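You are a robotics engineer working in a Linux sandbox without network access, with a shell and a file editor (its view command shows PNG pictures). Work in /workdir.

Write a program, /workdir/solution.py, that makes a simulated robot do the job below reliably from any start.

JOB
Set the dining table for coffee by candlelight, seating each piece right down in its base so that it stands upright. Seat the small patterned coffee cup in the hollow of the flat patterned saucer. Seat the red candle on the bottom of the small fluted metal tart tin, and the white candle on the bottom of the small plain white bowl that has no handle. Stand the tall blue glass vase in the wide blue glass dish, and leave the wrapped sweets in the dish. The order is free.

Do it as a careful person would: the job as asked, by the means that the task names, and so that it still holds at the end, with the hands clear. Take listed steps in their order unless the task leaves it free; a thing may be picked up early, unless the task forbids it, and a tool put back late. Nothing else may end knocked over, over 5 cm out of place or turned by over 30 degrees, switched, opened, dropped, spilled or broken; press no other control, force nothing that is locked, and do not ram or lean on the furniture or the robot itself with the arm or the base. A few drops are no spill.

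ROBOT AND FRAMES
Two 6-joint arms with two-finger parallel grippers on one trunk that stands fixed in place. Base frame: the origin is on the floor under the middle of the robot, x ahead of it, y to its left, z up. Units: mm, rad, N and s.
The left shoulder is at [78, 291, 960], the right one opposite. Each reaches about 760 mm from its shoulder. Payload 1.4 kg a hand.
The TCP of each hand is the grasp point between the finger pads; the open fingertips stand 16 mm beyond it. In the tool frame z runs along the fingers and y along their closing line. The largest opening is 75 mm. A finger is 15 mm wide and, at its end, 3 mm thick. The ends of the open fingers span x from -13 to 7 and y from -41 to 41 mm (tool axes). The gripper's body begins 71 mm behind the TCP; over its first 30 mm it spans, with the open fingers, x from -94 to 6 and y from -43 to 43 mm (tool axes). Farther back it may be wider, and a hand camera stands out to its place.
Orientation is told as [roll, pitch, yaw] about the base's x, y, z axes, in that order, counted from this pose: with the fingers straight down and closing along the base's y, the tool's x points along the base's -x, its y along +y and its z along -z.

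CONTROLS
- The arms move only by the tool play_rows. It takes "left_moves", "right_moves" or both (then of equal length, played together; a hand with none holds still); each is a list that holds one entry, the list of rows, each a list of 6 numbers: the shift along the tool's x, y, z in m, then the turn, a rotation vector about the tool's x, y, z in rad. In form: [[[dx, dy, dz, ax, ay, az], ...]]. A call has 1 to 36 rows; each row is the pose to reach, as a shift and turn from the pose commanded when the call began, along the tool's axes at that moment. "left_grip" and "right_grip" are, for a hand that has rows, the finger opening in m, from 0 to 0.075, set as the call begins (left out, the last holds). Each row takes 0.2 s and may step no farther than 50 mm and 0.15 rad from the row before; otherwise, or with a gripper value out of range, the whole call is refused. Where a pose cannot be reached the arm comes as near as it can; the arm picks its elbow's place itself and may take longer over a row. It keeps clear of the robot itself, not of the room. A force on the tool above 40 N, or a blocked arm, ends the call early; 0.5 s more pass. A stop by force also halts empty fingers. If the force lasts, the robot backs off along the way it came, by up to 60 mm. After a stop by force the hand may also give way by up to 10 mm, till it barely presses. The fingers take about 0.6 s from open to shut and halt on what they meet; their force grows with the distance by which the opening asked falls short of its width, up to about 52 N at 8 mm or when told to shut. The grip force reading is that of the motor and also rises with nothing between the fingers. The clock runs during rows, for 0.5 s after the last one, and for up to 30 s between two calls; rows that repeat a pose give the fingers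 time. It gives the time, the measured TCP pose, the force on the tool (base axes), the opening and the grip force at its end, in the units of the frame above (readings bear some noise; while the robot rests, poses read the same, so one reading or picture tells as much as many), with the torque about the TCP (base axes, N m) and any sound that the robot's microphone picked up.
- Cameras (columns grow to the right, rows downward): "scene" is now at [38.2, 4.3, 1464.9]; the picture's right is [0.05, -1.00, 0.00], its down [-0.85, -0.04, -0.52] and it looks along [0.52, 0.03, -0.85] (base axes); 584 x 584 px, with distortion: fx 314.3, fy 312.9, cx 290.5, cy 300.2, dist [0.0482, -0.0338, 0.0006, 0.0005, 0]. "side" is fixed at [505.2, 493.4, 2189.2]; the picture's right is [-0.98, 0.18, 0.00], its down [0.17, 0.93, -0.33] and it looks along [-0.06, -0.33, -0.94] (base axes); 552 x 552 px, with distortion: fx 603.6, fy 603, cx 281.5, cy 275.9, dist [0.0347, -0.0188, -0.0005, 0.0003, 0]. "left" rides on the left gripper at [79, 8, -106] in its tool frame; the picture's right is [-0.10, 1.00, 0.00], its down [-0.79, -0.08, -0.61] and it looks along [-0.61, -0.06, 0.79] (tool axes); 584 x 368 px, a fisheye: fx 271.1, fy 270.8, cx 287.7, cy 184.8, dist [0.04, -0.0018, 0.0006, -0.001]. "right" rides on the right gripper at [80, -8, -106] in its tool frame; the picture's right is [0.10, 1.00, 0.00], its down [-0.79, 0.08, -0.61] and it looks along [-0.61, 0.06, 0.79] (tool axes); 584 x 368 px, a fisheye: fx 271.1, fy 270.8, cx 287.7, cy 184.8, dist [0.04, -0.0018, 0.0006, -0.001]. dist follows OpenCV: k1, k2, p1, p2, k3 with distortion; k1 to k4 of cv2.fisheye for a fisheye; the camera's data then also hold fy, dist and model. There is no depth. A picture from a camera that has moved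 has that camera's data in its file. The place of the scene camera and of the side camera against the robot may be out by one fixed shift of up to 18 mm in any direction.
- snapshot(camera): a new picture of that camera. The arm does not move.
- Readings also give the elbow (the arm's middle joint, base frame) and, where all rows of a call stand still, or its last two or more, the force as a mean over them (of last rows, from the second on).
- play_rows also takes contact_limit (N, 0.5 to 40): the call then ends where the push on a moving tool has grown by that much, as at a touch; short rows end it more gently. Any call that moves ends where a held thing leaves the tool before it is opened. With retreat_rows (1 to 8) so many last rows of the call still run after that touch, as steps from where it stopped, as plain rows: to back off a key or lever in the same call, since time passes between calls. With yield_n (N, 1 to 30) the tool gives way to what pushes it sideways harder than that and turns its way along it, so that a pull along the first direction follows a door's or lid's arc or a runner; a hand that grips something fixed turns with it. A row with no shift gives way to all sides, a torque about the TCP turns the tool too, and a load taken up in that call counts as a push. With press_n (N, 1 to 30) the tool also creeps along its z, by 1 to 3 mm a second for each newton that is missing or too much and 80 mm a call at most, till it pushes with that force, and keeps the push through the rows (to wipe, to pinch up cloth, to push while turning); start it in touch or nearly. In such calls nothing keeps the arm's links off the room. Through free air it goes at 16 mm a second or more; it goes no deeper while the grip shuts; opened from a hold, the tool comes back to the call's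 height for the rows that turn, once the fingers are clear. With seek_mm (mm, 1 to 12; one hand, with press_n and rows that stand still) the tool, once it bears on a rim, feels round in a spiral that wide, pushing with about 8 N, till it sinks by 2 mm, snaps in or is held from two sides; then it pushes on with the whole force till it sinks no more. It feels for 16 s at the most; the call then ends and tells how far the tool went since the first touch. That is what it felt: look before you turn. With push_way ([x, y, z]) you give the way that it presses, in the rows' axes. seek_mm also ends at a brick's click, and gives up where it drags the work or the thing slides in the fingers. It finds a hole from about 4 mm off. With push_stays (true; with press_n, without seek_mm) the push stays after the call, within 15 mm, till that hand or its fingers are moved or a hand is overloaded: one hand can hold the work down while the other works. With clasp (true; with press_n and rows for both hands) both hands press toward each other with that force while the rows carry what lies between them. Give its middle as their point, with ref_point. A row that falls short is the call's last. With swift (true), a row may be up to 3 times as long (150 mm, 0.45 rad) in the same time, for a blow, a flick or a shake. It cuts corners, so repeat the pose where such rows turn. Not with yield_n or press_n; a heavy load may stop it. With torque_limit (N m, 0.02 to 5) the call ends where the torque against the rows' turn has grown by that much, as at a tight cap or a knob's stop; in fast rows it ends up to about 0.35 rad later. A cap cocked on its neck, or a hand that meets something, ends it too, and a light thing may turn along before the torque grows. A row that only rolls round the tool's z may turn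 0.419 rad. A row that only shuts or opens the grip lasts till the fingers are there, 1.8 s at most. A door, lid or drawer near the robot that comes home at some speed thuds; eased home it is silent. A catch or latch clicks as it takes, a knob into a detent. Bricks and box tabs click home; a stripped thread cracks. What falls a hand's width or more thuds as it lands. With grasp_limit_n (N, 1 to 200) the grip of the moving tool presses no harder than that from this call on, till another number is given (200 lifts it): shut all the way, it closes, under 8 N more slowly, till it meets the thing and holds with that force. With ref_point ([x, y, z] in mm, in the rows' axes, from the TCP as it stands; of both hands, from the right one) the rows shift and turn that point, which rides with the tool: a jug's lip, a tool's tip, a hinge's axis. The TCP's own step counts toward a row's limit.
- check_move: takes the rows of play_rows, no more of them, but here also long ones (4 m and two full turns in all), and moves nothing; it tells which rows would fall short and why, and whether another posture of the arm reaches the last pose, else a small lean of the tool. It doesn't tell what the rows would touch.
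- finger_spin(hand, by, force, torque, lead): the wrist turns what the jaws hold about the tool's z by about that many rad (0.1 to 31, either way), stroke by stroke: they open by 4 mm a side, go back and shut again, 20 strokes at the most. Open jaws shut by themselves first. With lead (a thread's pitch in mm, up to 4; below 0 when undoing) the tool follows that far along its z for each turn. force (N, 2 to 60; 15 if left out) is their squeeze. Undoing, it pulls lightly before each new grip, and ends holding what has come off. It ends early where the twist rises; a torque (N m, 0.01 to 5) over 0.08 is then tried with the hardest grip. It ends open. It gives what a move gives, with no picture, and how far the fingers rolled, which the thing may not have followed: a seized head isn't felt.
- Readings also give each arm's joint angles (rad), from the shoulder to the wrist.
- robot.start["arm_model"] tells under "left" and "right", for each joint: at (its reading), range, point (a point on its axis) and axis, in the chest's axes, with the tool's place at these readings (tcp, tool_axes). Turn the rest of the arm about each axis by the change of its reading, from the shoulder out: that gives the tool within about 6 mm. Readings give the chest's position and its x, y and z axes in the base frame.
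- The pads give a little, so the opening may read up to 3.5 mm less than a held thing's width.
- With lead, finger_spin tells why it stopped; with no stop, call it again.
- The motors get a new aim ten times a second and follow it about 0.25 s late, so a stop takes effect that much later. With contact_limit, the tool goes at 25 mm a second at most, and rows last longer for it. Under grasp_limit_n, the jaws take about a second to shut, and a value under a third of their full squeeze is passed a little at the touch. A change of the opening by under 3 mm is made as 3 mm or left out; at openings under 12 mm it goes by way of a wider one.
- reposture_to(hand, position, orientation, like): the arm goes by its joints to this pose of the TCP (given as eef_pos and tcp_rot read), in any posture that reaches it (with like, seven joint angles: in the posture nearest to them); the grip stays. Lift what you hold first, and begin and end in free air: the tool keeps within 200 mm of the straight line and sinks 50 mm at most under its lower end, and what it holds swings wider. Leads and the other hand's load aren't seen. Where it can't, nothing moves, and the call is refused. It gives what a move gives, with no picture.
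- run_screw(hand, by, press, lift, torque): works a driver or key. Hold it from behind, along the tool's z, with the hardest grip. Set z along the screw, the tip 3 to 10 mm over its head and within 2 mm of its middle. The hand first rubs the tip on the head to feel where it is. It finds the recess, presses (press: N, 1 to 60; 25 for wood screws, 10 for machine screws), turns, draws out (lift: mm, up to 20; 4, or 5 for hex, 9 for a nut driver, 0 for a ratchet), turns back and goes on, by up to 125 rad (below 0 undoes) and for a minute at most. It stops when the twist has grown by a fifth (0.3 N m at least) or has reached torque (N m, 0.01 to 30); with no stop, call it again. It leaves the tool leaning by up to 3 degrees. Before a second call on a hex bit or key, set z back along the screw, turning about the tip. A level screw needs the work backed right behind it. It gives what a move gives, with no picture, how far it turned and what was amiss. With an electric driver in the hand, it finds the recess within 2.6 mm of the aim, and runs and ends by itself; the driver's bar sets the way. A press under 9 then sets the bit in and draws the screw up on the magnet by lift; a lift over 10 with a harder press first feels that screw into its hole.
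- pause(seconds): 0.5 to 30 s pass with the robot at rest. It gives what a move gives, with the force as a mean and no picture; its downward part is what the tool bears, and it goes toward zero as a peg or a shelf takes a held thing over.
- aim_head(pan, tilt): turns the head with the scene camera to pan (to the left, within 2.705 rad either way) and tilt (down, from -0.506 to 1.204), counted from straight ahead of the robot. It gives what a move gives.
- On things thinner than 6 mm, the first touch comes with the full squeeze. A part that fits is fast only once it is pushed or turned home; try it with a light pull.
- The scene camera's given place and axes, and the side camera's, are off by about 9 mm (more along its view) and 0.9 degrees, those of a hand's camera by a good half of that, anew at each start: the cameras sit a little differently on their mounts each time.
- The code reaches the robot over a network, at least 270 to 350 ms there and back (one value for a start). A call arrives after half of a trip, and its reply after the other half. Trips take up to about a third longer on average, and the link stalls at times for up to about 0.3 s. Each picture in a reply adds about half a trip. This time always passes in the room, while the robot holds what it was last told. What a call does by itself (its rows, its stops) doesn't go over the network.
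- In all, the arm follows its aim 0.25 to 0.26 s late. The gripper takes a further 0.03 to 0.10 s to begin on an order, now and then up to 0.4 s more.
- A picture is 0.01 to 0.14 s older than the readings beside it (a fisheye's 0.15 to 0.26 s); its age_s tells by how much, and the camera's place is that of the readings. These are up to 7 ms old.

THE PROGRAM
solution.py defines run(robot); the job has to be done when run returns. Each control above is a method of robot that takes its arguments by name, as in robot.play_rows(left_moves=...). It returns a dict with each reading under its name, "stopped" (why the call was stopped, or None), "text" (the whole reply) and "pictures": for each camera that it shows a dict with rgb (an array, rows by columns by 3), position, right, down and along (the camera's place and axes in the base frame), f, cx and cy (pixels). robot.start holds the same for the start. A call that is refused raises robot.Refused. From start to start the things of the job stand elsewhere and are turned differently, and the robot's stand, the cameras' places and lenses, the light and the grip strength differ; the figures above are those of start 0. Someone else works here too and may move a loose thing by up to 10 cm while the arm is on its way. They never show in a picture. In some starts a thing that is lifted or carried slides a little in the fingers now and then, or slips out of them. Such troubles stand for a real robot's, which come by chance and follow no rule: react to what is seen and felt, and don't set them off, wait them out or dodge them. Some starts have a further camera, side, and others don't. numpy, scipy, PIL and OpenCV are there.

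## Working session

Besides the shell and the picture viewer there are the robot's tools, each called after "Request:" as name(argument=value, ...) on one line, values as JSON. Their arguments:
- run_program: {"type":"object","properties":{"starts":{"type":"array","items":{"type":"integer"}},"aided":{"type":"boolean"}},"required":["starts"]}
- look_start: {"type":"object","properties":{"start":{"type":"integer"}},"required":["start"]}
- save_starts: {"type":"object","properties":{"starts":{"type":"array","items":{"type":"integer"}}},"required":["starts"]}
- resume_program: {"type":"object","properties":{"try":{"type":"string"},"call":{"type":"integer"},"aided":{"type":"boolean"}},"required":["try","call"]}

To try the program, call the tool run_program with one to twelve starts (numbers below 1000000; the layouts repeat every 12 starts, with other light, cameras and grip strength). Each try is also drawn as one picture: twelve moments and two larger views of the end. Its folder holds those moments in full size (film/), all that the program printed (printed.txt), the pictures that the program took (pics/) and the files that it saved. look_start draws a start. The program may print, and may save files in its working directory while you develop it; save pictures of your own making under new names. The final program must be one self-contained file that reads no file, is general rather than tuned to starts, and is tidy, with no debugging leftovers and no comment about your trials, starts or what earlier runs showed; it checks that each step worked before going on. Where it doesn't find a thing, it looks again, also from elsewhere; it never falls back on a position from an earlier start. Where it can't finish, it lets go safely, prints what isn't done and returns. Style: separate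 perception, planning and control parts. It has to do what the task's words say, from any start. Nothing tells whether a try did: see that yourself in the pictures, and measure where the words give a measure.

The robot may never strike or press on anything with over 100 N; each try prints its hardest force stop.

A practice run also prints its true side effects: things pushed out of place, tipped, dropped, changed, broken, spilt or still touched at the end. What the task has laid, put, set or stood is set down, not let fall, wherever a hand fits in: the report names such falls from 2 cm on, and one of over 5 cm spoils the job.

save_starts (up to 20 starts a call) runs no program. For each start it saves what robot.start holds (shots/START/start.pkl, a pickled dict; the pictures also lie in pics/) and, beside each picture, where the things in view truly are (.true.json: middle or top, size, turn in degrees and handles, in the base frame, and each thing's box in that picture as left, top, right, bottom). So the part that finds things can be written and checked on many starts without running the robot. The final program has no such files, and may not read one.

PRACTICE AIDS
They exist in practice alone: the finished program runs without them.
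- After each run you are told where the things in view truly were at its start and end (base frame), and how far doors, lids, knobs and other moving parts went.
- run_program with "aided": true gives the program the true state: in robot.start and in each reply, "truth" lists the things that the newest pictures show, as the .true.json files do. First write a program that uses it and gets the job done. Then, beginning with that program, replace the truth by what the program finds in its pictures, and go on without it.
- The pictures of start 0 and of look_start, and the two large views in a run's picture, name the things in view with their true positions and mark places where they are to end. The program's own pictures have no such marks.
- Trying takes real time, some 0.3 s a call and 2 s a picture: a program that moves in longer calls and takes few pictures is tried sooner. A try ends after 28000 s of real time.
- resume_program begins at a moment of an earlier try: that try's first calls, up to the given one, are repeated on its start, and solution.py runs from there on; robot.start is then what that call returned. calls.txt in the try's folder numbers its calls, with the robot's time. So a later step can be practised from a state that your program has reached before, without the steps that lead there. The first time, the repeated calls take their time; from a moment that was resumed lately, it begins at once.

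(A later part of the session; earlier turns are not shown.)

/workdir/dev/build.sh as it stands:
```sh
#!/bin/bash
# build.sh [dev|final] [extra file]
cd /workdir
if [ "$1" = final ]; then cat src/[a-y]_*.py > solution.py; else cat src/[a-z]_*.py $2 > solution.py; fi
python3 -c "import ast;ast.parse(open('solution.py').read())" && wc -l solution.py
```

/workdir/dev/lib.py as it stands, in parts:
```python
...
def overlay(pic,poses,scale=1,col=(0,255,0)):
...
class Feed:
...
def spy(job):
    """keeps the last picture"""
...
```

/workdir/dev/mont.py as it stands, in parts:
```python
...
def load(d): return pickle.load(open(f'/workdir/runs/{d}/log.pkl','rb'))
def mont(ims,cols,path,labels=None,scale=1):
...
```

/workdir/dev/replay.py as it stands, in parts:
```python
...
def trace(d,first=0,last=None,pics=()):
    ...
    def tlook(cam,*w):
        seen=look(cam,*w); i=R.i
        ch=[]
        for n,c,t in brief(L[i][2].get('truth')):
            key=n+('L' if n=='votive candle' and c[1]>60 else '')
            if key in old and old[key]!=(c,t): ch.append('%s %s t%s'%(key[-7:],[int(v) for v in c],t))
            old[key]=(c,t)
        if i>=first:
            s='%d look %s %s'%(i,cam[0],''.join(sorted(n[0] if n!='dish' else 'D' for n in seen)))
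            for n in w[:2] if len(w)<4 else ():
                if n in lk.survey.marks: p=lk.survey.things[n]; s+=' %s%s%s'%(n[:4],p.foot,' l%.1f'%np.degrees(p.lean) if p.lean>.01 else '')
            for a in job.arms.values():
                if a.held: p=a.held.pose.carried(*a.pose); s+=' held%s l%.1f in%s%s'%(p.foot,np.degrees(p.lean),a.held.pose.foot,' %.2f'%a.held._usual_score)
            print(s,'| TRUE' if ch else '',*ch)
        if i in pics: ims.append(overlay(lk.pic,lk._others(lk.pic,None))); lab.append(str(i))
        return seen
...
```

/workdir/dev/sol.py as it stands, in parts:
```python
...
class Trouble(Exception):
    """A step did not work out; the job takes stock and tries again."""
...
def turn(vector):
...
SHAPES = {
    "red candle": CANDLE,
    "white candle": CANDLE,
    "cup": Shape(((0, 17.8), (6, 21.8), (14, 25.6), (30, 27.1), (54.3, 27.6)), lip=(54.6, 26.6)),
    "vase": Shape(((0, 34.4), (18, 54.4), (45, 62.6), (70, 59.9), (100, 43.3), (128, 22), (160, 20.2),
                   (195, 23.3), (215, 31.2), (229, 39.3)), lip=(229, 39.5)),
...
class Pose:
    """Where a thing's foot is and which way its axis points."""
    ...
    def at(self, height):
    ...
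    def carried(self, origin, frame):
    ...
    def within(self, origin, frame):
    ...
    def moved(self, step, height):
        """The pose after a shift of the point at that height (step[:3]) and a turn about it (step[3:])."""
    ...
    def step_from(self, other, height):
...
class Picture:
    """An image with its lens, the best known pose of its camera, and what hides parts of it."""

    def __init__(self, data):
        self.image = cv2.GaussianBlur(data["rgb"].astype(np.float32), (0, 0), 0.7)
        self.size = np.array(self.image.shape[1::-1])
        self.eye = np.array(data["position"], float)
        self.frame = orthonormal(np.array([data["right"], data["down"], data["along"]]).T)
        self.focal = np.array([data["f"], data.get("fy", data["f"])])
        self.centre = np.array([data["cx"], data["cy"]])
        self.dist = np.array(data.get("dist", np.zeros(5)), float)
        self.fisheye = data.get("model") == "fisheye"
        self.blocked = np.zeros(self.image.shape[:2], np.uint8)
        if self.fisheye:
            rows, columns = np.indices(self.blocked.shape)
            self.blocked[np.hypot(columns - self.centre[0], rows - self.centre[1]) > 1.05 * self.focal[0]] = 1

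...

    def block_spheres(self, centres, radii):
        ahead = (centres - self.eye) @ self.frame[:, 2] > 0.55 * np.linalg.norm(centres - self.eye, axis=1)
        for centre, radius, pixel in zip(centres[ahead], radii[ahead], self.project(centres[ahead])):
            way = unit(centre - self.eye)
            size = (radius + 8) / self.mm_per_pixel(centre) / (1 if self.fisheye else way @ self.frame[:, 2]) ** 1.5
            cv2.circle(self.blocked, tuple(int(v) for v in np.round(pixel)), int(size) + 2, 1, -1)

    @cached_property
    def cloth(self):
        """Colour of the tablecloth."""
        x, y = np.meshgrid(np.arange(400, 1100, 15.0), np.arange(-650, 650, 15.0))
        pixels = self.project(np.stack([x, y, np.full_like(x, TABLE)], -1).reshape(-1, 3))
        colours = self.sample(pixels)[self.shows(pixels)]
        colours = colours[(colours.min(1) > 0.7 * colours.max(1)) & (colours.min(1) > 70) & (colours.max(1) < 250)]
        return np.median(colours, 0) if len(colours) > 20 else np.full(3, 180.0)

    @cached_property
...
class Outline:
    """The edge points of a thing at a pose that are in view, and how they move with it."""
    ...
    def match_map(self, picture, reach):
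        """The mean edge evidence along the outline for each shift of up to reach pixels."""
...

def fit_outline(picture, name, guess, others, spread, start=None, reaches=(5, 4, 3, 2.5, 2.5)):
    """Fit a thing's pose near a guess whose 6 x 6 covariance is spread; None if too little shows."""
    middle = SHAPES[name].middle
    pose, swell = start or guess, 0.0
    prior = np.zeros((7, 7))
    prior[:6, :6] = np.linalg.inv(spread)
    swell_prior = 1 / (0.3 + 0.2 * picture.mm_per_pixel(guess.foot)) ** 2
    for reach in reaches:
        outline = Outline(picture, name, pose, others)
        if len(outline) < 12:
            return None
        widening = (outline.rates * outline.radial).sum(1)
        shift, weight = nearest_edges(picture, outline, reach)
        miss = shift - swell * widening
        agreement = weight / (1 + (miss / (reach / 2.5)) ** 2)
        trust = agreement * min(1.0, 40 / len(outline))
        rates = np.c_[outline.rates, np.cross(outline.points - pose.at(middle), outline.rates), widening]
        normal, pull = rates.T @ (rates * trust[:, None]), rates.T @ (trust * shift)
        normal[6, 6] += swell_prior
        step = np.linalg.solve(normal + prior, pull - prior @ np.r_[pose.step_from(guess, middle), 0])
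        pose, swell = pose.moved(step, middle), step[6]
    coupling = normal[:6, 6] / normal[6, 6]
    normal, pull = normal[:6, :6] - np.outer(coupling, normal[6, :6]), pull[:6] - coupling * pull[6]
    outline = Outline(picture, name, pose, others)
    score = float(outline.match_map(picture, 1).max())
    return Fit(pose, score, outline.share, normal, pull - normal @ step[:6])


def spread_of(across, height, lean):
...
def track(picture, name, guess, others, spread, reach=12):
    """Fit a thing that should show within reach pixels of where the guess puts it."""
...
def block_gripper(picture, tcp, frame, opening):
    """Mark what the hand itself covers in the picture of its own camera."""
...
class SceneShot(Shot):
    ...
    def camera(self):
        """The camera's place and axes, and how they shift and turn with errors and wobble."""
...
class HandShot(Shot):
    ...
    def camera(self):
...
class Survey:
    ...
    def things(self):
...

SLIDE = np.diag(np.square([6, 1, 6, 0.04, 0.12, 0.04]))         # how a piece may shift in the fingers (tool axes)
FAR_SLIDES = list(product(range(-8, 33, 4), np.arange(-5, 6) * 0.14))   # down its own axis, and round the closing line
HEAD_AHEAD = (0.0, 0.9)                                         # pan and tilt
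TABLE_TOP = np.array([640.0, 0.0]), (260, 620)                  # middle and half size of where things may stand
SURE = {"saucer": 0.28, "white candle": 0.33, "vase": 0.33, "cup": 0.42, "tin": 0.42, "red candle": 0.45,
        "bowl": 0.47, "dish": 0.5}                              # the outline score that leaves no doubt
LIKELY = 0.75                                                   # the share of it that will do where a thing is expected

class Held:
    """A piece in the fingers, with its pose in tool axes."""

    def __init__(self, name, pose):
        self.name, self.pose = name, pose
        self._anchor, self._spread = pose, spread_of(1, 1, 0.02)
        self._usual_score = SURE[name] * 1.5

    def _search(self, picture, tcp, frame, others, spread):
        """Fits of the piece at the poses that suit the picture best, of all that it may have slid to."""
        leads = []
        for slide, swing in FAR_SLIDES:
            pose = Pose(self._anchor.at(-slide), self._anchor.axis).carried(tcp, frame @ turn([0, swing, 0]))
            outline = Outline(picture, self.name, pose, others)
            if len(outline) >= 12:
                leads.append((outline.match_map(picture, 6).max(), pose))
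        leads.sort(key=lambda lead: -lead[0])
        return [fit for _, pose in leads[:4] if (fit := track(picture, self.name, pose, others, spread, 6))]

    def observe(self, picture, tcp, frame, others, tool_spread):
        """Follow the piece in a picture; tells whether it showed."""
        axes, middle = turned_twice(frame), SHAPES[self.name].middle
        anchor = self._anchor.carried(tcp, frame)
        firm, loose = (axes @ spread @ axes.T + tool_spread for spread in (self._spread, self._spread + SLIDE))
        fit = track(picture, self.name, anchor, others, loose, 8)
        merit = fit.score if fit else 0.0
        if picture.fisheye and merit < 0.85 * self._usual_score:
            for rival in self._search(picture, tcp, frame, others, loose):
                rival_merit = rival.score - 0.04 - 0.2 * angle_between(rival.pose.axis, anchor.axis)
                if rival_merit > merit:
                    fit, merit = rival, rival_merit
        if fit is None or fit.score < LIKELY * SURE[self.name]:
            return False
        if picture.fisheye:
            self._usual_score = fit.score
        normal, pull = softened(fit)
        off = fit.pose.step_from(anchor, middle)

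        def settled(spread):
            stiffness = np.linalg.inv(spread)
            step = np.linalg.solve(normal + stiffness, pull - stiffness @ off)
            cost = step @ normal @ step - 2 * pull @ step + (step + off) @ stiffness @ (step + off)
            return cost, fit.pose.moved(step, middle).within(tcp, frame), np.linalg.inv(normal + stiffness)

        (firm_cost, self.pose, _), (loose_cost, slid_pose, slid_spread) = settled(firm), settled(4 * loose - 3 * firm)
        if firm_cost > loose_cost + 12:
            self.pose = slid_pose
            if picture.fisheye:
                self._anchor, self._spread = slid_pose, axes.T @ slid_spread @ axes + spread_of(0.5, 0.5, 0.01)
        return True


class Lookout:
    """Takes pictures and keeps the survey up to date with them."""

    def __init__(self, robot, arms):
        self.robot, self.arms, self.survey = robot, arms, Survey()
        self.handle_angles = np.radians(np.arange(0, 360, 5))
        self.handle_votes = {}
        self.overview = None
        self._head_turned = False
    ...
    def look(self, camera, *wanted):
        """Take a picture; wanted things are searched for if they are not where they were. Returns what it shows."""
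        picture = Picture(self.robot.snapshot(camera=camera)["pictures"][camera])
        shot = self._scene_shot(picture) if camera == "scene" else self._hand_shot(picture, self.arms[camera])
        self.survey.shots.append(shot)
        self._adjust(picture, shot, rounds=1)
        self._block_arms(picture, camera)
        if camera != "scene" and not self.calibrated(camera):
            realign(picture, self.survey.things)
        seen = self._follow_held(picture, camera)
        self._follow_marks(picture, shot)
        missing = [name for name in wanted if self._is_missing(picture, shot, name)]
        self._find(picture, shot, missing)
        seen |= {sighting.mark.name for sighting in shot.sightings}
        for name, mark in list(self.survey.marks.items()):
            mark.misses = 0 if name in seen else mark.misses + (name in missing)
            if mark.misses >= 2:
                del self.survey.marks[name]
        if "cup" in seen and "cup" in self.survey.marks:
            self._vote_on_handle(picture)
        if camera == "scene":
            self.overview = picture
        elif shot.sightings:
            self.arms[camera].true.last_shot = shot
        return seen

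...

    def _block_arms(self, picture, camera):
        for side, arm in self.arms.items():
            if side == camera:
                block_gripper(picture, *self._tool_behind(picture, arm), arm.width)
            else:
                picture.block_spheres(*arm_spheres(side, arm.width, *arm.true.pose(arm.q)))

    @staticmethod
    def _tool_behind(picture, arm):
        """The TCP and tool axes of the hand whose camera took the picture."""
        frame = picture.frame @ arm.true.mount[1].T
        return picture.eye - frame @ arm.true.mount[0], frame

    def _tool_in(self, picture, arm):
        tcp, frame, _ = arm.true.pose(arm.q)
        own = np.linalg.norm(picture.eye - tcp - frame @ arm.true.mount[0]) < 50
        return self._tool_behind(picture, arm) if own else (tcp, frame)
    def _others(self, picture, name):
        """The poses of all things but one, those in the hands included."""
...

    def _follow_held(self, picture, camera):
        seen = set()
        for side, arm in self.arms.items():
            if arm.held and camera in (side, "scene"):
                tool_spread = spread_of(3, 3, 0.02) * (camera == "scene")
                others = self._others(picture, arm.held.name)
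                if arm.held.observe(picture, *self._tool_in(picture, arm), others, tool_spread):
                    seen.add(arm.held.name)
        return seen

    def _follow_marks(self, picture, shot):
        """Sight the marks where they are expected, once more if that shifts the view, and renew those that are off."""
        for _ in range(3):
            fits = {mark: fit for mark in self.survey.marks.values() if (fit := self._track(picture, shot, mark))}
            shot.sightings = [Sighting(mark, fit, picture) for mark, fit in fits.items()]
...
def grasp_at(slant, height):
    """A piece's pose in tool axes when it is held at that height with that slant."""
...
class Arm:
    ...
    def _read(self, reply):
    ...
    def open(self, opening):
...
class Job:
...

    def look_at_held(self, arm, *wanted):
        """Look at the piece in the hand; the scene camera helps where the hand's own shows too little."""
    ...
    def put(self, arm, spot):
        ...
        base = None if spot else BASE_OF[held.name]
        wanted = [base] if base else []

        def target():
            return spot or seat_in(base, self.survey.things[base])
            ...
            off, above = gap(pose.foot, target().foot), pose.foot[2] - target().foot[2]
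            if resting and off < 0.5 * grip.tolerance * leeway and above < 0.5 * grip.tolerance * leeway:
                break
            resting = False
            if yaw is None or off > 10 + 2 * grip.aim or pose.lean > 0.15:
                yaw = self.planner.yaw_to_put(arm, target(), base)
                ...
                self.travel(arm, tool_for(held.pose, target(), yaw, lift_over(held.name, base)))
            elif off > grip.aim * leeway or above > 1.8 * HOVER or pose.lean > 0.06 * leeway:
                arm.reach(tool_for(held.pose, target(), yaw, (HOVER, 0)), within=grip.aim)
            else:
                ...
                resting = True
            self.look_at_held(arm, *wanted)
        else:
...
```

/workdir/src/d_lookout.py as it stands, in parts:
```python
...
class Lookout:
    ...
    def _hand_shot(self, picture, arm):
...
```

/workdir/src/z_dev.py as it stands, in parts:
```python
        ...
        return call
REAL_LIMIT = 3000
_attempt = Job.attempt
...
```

View /workdir/view/a.png

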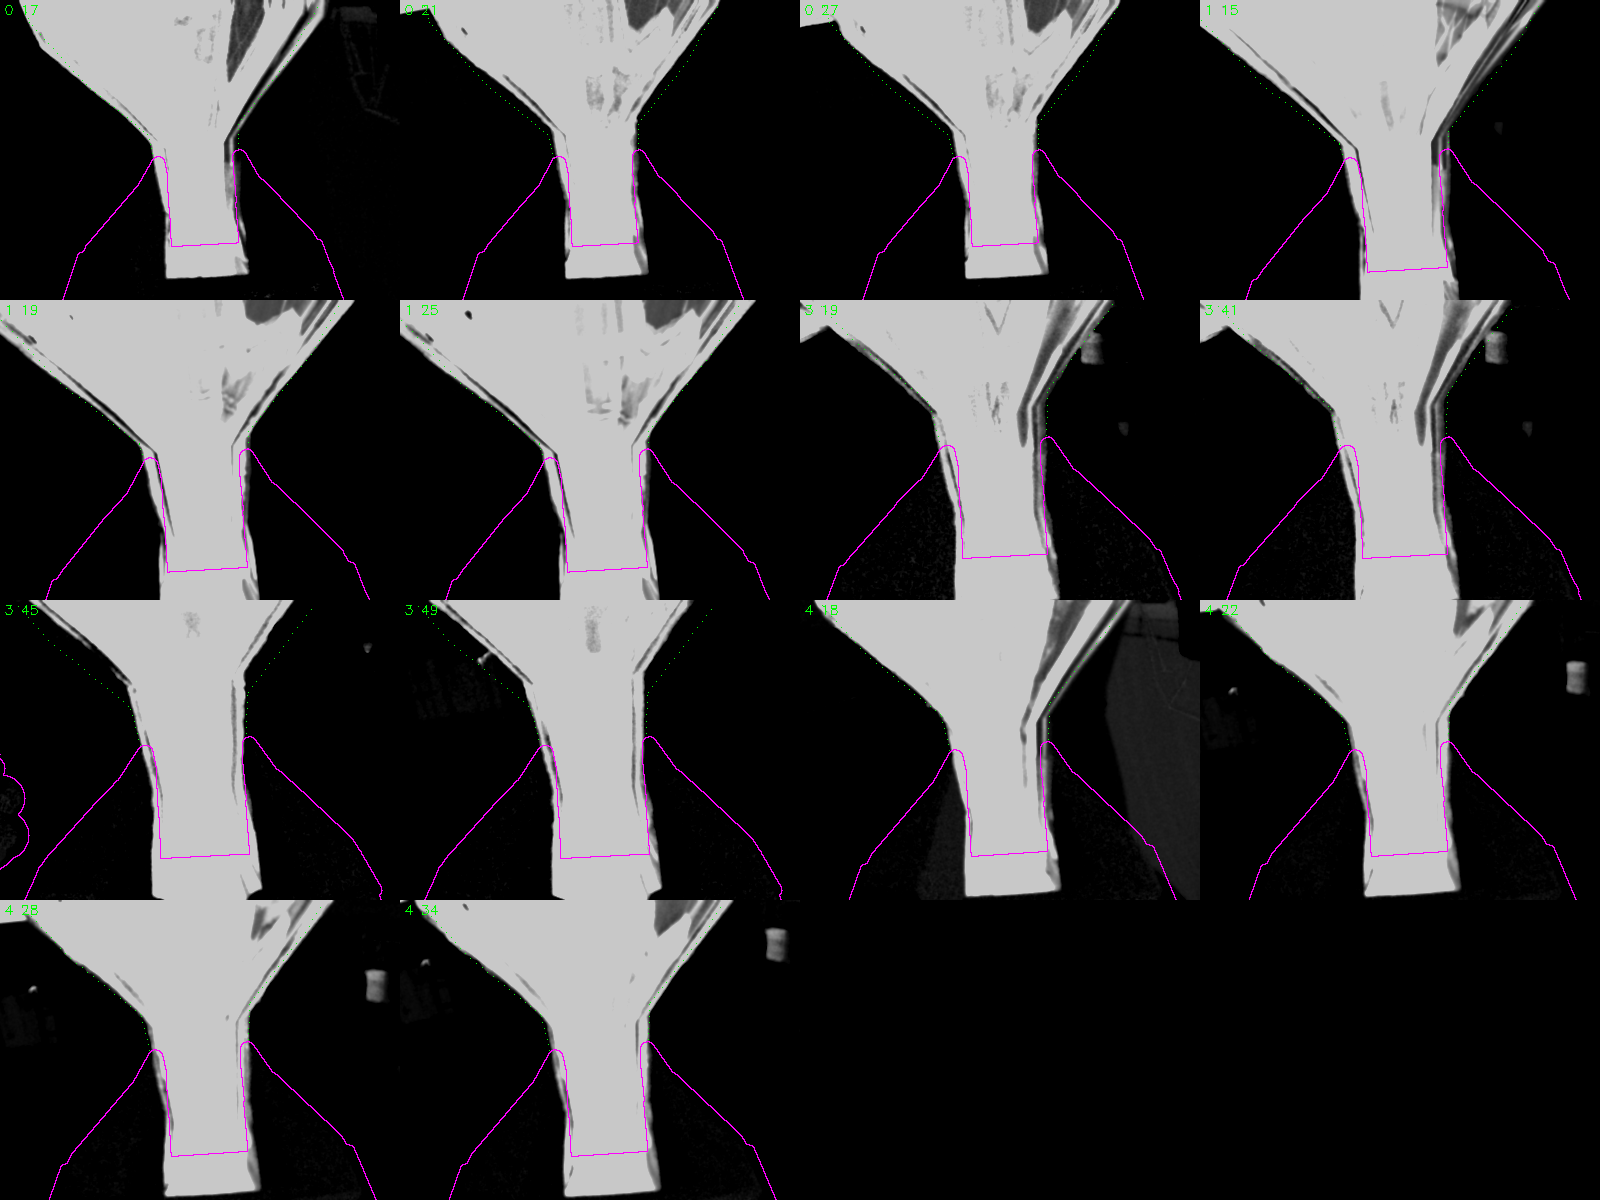

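```bash
cd /workdir; cp -r src src_v2; python3 - <<'E'
import re
p='src/b_vision.py'; s=open(p).read()
s=s.replace('''    def __init__(self, data):
        self.image = cv2''','''    def __init__(self, data):
        self._data = data
        self.image = cv2''')
s=s.replace('''    @cached_property
    def cloth(self):''','''    def blue_only(self):
        """The same view with nothing in it but the silhouettes of the blue things."""
        red, green, blue = np.moveaxis(self.image, -1, 0)
        tint = np.clip(5 * (blue - np.maximum(red, green)) / (blue + 25) - 0.4, 0, 1)
        view = Picture({**self._data, "rgb": np.dstack([200 * ndimage.grey_closing(tint, 11)] * 3)})
        view.eye, view.frame, view.blocked = self.eye, self.frame, self.blocked
        return view

    @cached_property
    def cloth(self):''')
open(p,'w').write(s)
p='src/d_lookout.py'; s=open(p).read()
a=s.index('class Held:'); b=s.index('class Lookout:')
s=s[:a]+'''class Held:
    """A piece in the fingers, with its pose in tool axes.

    The first picture only tells how the piece looks as it was taken; what counts is a clear change from that.
    """

    def __init__(self, name, pose):
        self.name, self.pose = name, pose
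        self._look, self._usual_score = None, 0.0

    def _fit(self, picture, guess, others):
        along = np.r_[guess.axis, 0, 0, 0]
        return track(picture, self.name, guess, others, spread_of(1.5, 1.5, 0.02) + 100 * np.outer(along, along), 8)

    def _search(self, picture, tcp, frame, others, swings):
        """The best fit among all the poses that the piece may have slid to and swung to."""
        leads = []
        for slide, swing in product(SLIDES, swings):
            pose = Pose(self._look.at(-slide), self._look.axis).carried(tcp, frame @ turn([0, swing, 0]))
            outline = Outline(picture, self.name, pose, others)
            if len(outline) >= 12:
                leads.append((outline.match_map(picture, 6).max(), pose))
        leads.sort(key=lambda lead: -lead[0])
        return max((self._fit(picture, pose, others) for _, pose in leads[:3]), key=score_of, default=None)

    def observe(self, picture, tcp, frame, others):
        """Follow the piece in a picture of the hand's own camera."""
        if self.name == "vase":
            picture = picture.blue_only()
        fit = self._fit(picture, (self._look or self.pose).carried(tcp, frame), others)
        for swings, margin in (([0], 0.05), (SWINGS, 0.15)):
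            if score_of(fit) < 0.9 * self._usual_score - margin and (self.name != "vase" or swings == [0]):
                rival = self._search(picture, tcp, frame, others, swings)
                fit = rival if score_of(rival) > score_of(fit) + margin else fit
        if score_of(fit) < LIKELY * SURE[self.name]:
            return
        look, middle = fit.pose.within(tcp, frame), SHAPES[self.name].middle
        self._look, self._usual_score = self._look or look, max(fit.score, 0.6)
        change = look.step_from(self._look, middle)
        slide = change[:3] @ self.pose.axis
        if abs(change[4]) > 0.1:
            self.pose, self._look = self.pose.moved(change, middle), look
        elif abs(slide) > 4:
            self.pose, self._look = Pose(self.pose.at(slide), self.pose.axis), look


'''+s[b:]
s=s.replace('''SLIDE = np.diag(np.square([6, 1, 6, 0.04, 0.12, 0.04]))         # how a piece may shift in the fingers (tool axes)
FAR_SLIDES = list(product(range(-8, 33, 4), np.arange(-5, 6) * 0.14))   # down its own axis, and round the closing line
''','''SLIDES = range(-8, 33, 4)                                       # how a held piece may shift down its own axis
SWINGS = [0.14 * step for step in range(-5, 6) if step]         # and turn round the closing line
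''')
a=s.index('    def _follow_held('); b=s.index('    def _follow_marks(')
s=s[:a]+s[b:]
s=s.replace('''        seen = self._follow_held(picture, camera)
''','''        if camera != "scene" and (held := self.arms[camera].held):
            held.observe(picture, *self._tool_behind(picture, self.arms[camera]), self._others(picture, held.name))
''')
s=s.replace("        seen |= {sighting.mark.name for sighting in shot.sightings}","        seen = {sighting.mark.name for sighting in shot.sightings}")
open(p,'w').write(s)
p='src/b_vision.py'; s=open(p).read()
s=s.replace('''def fit_outline(picture''','''def score_of(fit):
    return fit.score if fit else 0.0


def fit_outline(picture''')
open(p,'w').write(s)
p='src/g_job.py'; s=open(p).read()
a=s.index('    def look_at_held('); b=s.index('    @staticmethod\n    def touch_down')
s=s[:a]+'''    def look_at_held(self, arm, base=None):
        """Look at the piece in the hand, and at its base: with the scene camera if the hand's own doesn't show that."""
        if base is None:
            self.lookout.look(arm.side)
        elif not any(base in self.lookout.look(camera, base) for camera in (arm.side, "scene")):
            raise Trouble(f"the {base} is not to be seen")

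'''+s[b:]
s=s.replace('''        wanted = [base] if base else []

''','''        aim, tolerance = (grip.aim, grip.tolerance) if base else (6, 20)

''')
s=s.replace("self.look_at_held(arm, *wanted)","self.look_at_held(arm, base)")
s=s.replace("off < 0.5 * grip.tolerance * leeway and above < 0.5 * grip.tolerance * leeway","max(off, above) < 0.5 * tolerance * leeway")
s=s.replace("off > 10 + 2 * grip.aim","off > 10 + 2 * aim").replace("off > grip.aim * leeway","off > aim * leeway").replace("within=grip.aim)","within=aim)")
open(p,'w').write(s)
E
cd dev; cat > t18.py <<'E'
from lib import *
import sol
of=sol.Held._fit; os_=sol.Held._search
for r in pickle.load(open('held.pkl','rb')):
    if sys.argv[1:] and not any(a in r['name'] for a in sys.argv[1:]): continue
    h=Held(r['name'],r['pose']); s='%s %s: '%(r['run'][-1],r['name'][:5])
    t0=None; n=[0]
    def srch(*a): n[0]+=1; return os_(h,*a)
    h._search=srch
    for o in r['obs'][:9]:
        p=Picture(o['data']); p.eye,p.frame,p.blocked=o['eye'],o['cframe'],o['blocked']; n[0]=0
        h.observe(p,o['tcp'],o['frame'],o['others'])
        t=(np.array(o['truth'][0])-o['tcp'])@o['frame']; t0=t if t0 is None else t0
        d=h.pose.step_from(r['pose'],0)
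        s+='[%.2f%s %.0f/%.0f%s] '%(h._usual_score,'S'*n[0],-d[:3]@h.pose.axis,-(t-t0)@h.pose.axis,' sw%.0f'%np.degrees(d[4]) if abs(d[4])>.01 else '')
    print(s)
E
time python3 t18.py
```

```text
0 vase: [0.65 0/0] [0.62 0/2] [0.65 8/8] [0.60 8/8] [0.63 8/8] 
0 red c: [0.64 0/0] [0.77 0/1] [0.71 0/1] [0.60S 0/0] [0.60 0/-0] 
0 white: [0.71 0/0] [0.73 0/1] [0.71S 12/11] [0.63 12/12] [0.67 12/12] [0.67 12/12] 
0 cup: [0.70 0/0] [0.60S 0/1] [0.63 0/-0] [0.74 0/-1] [0.71 0/-1] 
1 vase: [0.60 0/0] [0.60 0/2] [0.61S 0/4] [0.60S 0/3] [0.60S -4/3] 
1 red c: [0.73 0/0] [0.83 0/0] [0.80 0/2] [0.70 0/1] [0.73 0/0] 
1 white: [0.67 0/0] [0.63 0/0] [0.69 0/-3] [0.64 0/-0] [0.67 0/-1] [0.68 0/-2] [0.68 0/-2] 
1 cup: [0.81 0/0] [0.79 0/0] [0.60SS 0/-2] [0.66 0/-1] [0.71 0/-2] 
3 vase: [0.60 0/0] [0.62 0/3] 
3 vase: [0.60 0/0] [0.60 0/2] [0.75 7/14] [0.87 7/13] [0.63S 7/14] [0.60S 13/14] 
3 red c: [0.60 0/0] [0.80 0/1] [0.78 0/1] [0.63S 0/1] [0.65 0/0] 
3 white: [0.62 0/0] [0.69 0/1] [0.63 0/-1] [0.60 0/-1] [0.63 0/-1] 
3 cup: [0.78 0/0] [0.68 0/-1] [0.60 0/-1] [0.82 0/-1] [0.78 0/-1] 
4 vase: [0.69 0/0] [0.69 0/2] [0.75S 0/4] [0.66 0/4] [0.63S 0/4] [0.64 0/4] [0.64 0/2] [0.62 0/2] 
4 red c: [0.63 0/0] [0.78 0/1] [0.79 0/-0] [0.60S 0/-0] [0.64 0/-1] 
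4 white: [0.60 0/0] [0.65S 0/1] [0.68 0/2] [0.74 0/2] [0.76 0/2] [0.74 0/0] [0.74 0/2] [0.74 0/0] [0.77 0/2] 
4 white: [0.60 0/0] [0.67S 0/1] [0.71 0/3] [0.77 0/2] [0.73 0/3] [0.74 0/1] [0.76 0/3] [0.74 0/2] [0.73 0/2] 
4 cup: [0.74 0/0] [0.60SS 0/-0] [0.60 0/-3] [0.72 0/-4] [0.62 0/-3] 
4 white: [0.60 0/0] [0.60 0/1] [0.72S 0/-4] [0.60SS 13/-1] [0.60S 7/-1] 
real	0m13.489s
user	0m13.671s
sys	0m1.262s
```

```bash
cd /workdir/dev; cat > t20.py <<'E'
from lib import *
r=pickle.load(open('held.pkl','rb'))[-1]; h=Held(r['name'],r['pose']); ims=[]
for o in r['obs']:
    p=Picture(o['data']); p.eye,p.frame,p.blocked=o['eye'],o['cframe'],o['blocked']
    f=h._fit(p,(h._look or h.pose).carried(o['tcp'],o['frame']),o['others']); print(o['i'],f and (f.score,f.share))
    h.observe(p,o['tcp'],o['frame'],o['others'])
    ims.append(overlay(p,{**o['others'],h.name:h._look.carried(o['tcp'],o['frame'])},2)[100:560,330:850])
mont(ims[2:],3,'../view/a.png')
E
python3 t20.py
```

```text
192 (0.40304651856422424, np.float64(0.6511627906976745))
194 (0.5151808857917786, np.float64(0.6511627906976745))
196 (0.44850465655326843, np.float64(0.6551724137931034))
200 None
203 (0.03608018904924393, np.float64(0.3081395348837209))
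```

View /workdir/view/a.png

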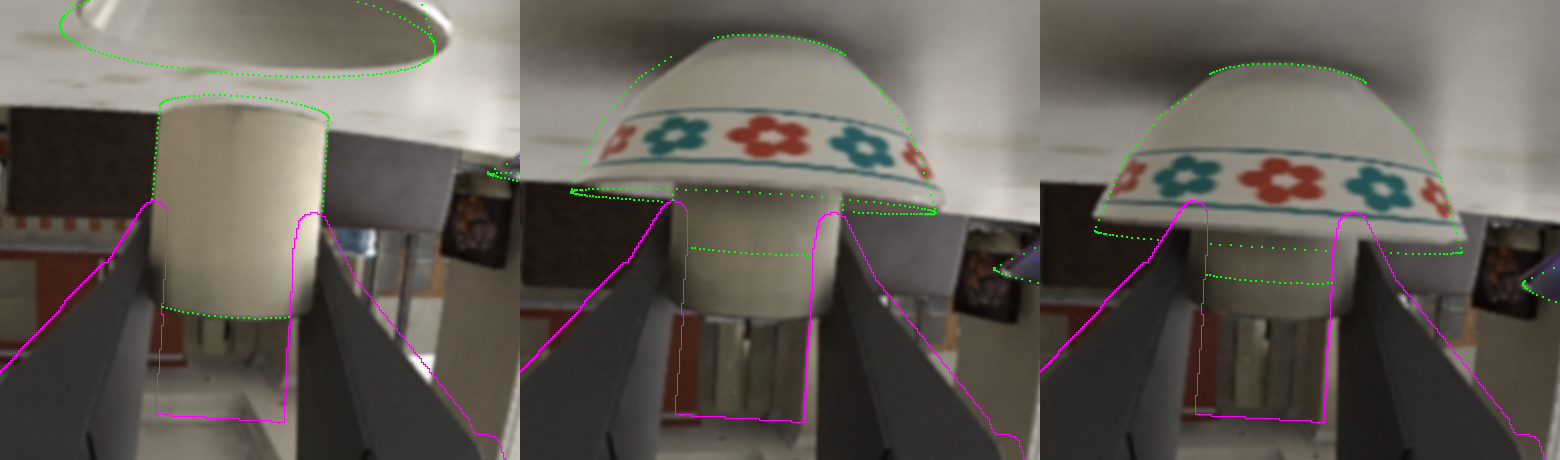

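```bash
cd /workdir; python3 - <<'E'
import json,glob
n=set()
for f in glob.glob('shots/*/pics/*.true.json'):
    j=json.load(open(f))
    for x in j['things']: n.add((x['name'],str(x.get('size'))))
    k=[a for a in j if a!='things']
for x in sorted(n): print(x)
print(k)
E
```

```text
('blue dish', '[142.0, 142.0]')
('blue glass dish', '[356.0, 356.0, 60.0]')
('blue glass vase', '[128.0, 122.0, 229.0]')
('book', '[95.0, 145.0, 19.0]')
('coffee cup', '[78.0, 58.0, 54.0]')
('coffee saucer', '[104.0, 104.0, 17.0]')
('coffee saucer', '[56.0, 56.0]')
('grounds cup', '[41.0, 41.0]')
('grounds cup', '[90.0, 86.0, 37.0]')
('prayer beads', '[132.0, 62.0, 13.0]')
('tart tin', '[37.0, 37.0]')
('tart tin', '[80.0, 80.0, 27.0]')
('votive candle', '[40.0, 40.0, 45.0]')
('wrapped sweet', '[34.0, 16.0, 13.0]')
['time_s']
```

View /workdir/start0/pics/000_side.png

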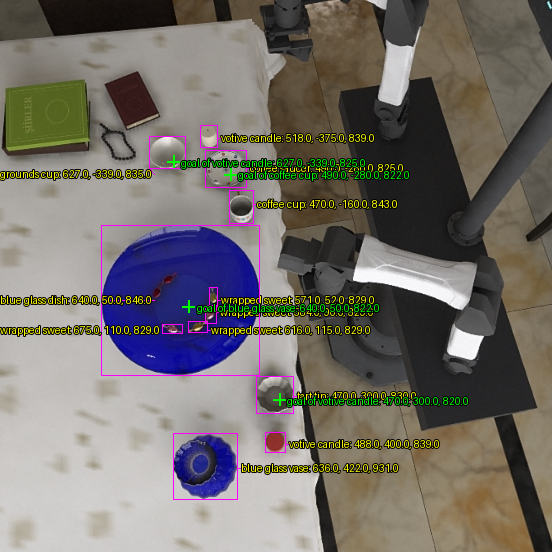

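```bash
cd /workdir; python3 - <<'E'
p='src/d_lookout.py'; s=open(p).read()
a=s.index('class Held:'); b=s.index('class Lookout:')
s=s[:a]+'''class Held:
    """A piece in the fingers, with its pose in tool axes.

    The first picture only tells how the piece looks as it was taken; what counts is a clear change from that.
    """

    def __init__(self, name, pose):
        self.name, self.pose = name, pose
        self._look, self._first_share = None, 0.0

    def _fit(self, picture, guess, others):
        along = np.r_[guess.axis, 0, 0, 0]
        return track(picture, self.name, guess, others, spread_of(1.5, 1.5, 0.02) + 100 * np.outer(along, along), 8)

    def _search(self, picture, tcp, frame, others, swings):
        """The best fit among all the poses that the piece may have slid and swung to."""
        leads = []
        for slide, swing in product(SLIDES, swings):
            pose = Pose(self._look.at(-slide), self._look.axis).carried(tcp, frame @ turn([0, swing, 0]))
            outline = Outline(picture, self.name, pose, others)
            if len(outline) >= 12:
                leads.append((outline.match_map(picture, 6).max(), pose))
        leads.sort(key=lambda lead: -lead[0])
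        return max((self._fit(picture, pose, others) for _, pose in leads[:3]), key=score_of, default=None)

    def observe(self, picture, tcp, frame, others):
        """Follow the piece in a picture of the hand's own camera."""
        if self.name == "vase":
            picture = picture.blue_only()
        fit = self._fit(picture, (self._look or self.pose).carried(tcp, frame), others)
        if fit is None or fit.share < 0.65 * self._first_share:
            return
        if self._look is None:
            self._look = fit.pose.within(tcp, frame) if fit.score > SURE[self.name] else self.pose
            self._first_share = fit.share
            return
        slid = self._search(picture, tcp, frame, others, [0])
        fit = slid if score_of(slid) > fit.score + 0.07 else fit
        if fit.score < 0.42 and self.name != "vase":
            swung = self._search(picture, tcp, frame, others, SWINGS)
            fit = swung if score_of(swung) > fit.score + 0.15 else fit
        look, middle = fit.pose.within(tcp, frame), SHAPES[self.name].middle
        change = look.step_from(self._look, middle)
        slide = change[:3] @ self.pose.axis
        if fit.score > 0.45 and abs(change[4]) > 0.1:
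            self.pose, self._look = self.pose.moved(change, middle), look
        elif fit.score > 0.45 and not -4 < slide < 6:
            self.pose, self._look = Pose(self.pose.at(slide), self.pose.axis), look


'''+s[b:]
open(p,'w').write(s)
E
cd dev; sed -i 's/h._usual_score,/0,/; s/\[%.2f%s %.0f/[%d%s %.0f/' t18.py; time python3 t18.py | sed 's/\[0/[/g'; sed -i "s/,' %.2f'%a.held._usual_score)/,'')/" replay.py; cat > t15.py <<'E'
from lib import *
def test(run,side,name,i0,idx):
    L=load(run); f=Feed(L); job=Job(f); lk=spy(job); a=job.arms[side]
    for i,(n,k,r,t) in enumerate(L):
        if 'left_eef_pos' in r:
            for b in job.arms.values(): b._read(r)
        if n=='snapshot' and k['camera']==side and i<i0 and len(lk._finger_fits[side])<3 and a.width>70:
            lk._hand_shot(Picture(r['pictures'][side]),a)
        if i in idx:
            p=Picture(r['pictures'][side]); p.eye,p.frame=a.true.mount; block_gripper(p,np.zeros(3),np.eye(3),a.width)
            if i==idx[0]: h=Held(name,POSE)
            h.observe(p,np.zeros(3),np.eye(3),{})
            print(name,i,'foot',h.pose.foot,'slant %.1f'%(np.degrees(np.arctan2(-h.pose.axis[0],-h.pose.axis[2]))),[(x['centre'],x.get('tilt')) for x in r['truth'] if x['name']=='coffee cup' and name=='cup'],np.round(r[side+'_eef_pos']))
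POSE=grasp_at(22,39); A=test('005_start0','right','cup',140,[141,143,145,150,155,160,165,168])
POSE=grasp_at(30,34); C=test('005_start0','right','white candle',107,[108,110,112,117,120,123])
E
python3 t15.py
```

```text
0 vase: [ 0/0] [S 0/2] [S 8/8] [S 8/8] [S 8/8] 
0 red c: [ 0/0] [S 0/1] [S 0/1] [S 0/0] [S 0/-0] 
0 white: [ 0/0] [S 0/1] [S 12/11] [S 12/12] [S 12/12] [S 12/12] 
0 cup: [ 0/0] [S 0/1] [S 0/-0] [S 0/-1] [S 0/-1] 
1 vase: [ 0/0] [S 0/2] [S 0/4] [S 0/3] [S 0/3] 
1 red c: [ 0/0] [S 0/0] [S 0/2] [S 0/1] [ 0/0] 
1 white: [ 0/0] [S 0/0] [S 0/-3] [S 0/-0] [S 0/-1] [S 0/-2] [ 0/-2] 
1 cup: [ 0/0] [S 0/0] [S 0/-2] [S 0/-1] [S 0/-2] 
3 vase: [ 0/0] [S 0/3] 
3 vase: [ 0/0] [S 0/2] [S 7/14] [S 7/13] [S 7/14] [S 13/14] 
3 red c: [ 0/0] [S 0/1] [S 0/1] [S 0/1] [S 0/0] 
3 white: [ 0/0] [S 0/1] [S 0/-1] [S 0/-1] [ 0/-1] 
3 cup: [ 0/0] [S 0/-1] [S 0/-1] [S 0/-1] [S 0/-1] 
4 vase: [ 0/0] [S 0/2] [S 0/4] [S 0/4] [S 0/4] [S 0/4] [S 0/2] [S 0/2] 
4 red c: [ 0/0] [S 0/1] [S 0/-0] [S 0/-0] [S 0/-1] 
4 white: [ 0/0] [S 0/1] [S 0/2] [S 0/2] [S 0/2] [S 0/0] [S 0/2] [S 0/0] [S 0/2] 
4 white: [ 0/0] [S 0/1] [S 0/3] [S 0/2] [S 0/3] [S 0/1] [S 0/3] [S 0/2] [S 0/2] 
4 cup: [ 0/0] [S 0/-0] [S 0/-3] [S 0/-4] [S 0/-3] 
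4 white: [ 0/0] [S 0/1] [S 0/-4] [ 0/-1] [ 0/-1] 
real	0m19.519s
user	0m19.814s
sys	0m1.125s
Traceback (most recent call last):
  File "/workdir/dev/t15.py", line 14, in <module>
    POSE=grasp_at(22,39); A=test('005_start0','right','cup',140,[141,143,145,150,155,160,165,168])
                            ~~~~^^^^^^^^^^^^^^^^^^^^^^^^^^^^^^^^^^^^^^^^^^^^^^^^^^^^^^^^^^^^^^^^^^
  File "/workdir/dev/t15.py", line 13, in test
    print(name,i,'foot',h.pose.foot,'slant %.1f'%(np.degrees(np.arctan2(-h.pose.axis[0],-h.pose.axis[2]))),[(x['centre'],x.get('tilt')) for x in r['truth'] if x['name']=='coffee cup' and name=='cup'],np.round(r[side+'_eef_pos']))
                                                                                                                                                                                                                 ~^^^^^^^^^^^^^^^^^
KeyError: 'right_eef_pos'
```

```bash
cd /workdir/dev; sed -i "s/,np.round(r\[side+'_eef_pos'\]))/)/" t15.py; python3 t15.py
```

```text
cup 141 foot [14.6 -0.  36.2] slant 22.0 [([470.0, -160.0, 843.0], 0)]
cup 143 foot [21.  -0.  52.1] slant 22.0 [([466.0, -159.0, 846.0], 1)]
cup 145 foot [21.  -0.  52.1] slant 22.0 [([471.0, -284.0, 858.0], 3)]
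cup 150 foot [21.  -0.  52.1] slant 22.0 [([486.0, -284.0, 850.0], 4)]
cup 155 foot [21.  -0.  52.1] slant 22.0 [([493.0, -282.0, 850.0], 4)]
cup 160 foot [21.  -0.  52.1] slant 22.0 [([496.0, -282.0, 851.0], 4)]
cup 165 foot [21.  -0.  52.1] slant 22.0 [([498.0, -282.0, 851.0], 4)]
cup 168 foot [21.  -0.  52.1] slant 22.0 [([527.0, -281.0, 857.0], 47)]
white candle 108 foot [17.  -0.  29.4] slant 30.0 []
white candle 110 foot [17.  -0.  29.4] slant 30.0 []
white candle 112 foot [17.  -0.  29.4] slant 30.0 []
white candle 117 foot [17.  -0.  29.4] slant 30.0 []
white candle 120 foot [17.  -0.  29.4] slant 30.0 []
white candle 123 foot [17.  -0.  29.4] slant 30.0 []
```

```bash
cd /workdir; sed -i 's/REAL_LIMIT = 3000/REAL_LIMIT = 3600/' src/z_dev.py; dev/build.sh dev; rm -rf src_v2; cp -r src src_b10
```

```text
1893 solution.py
```

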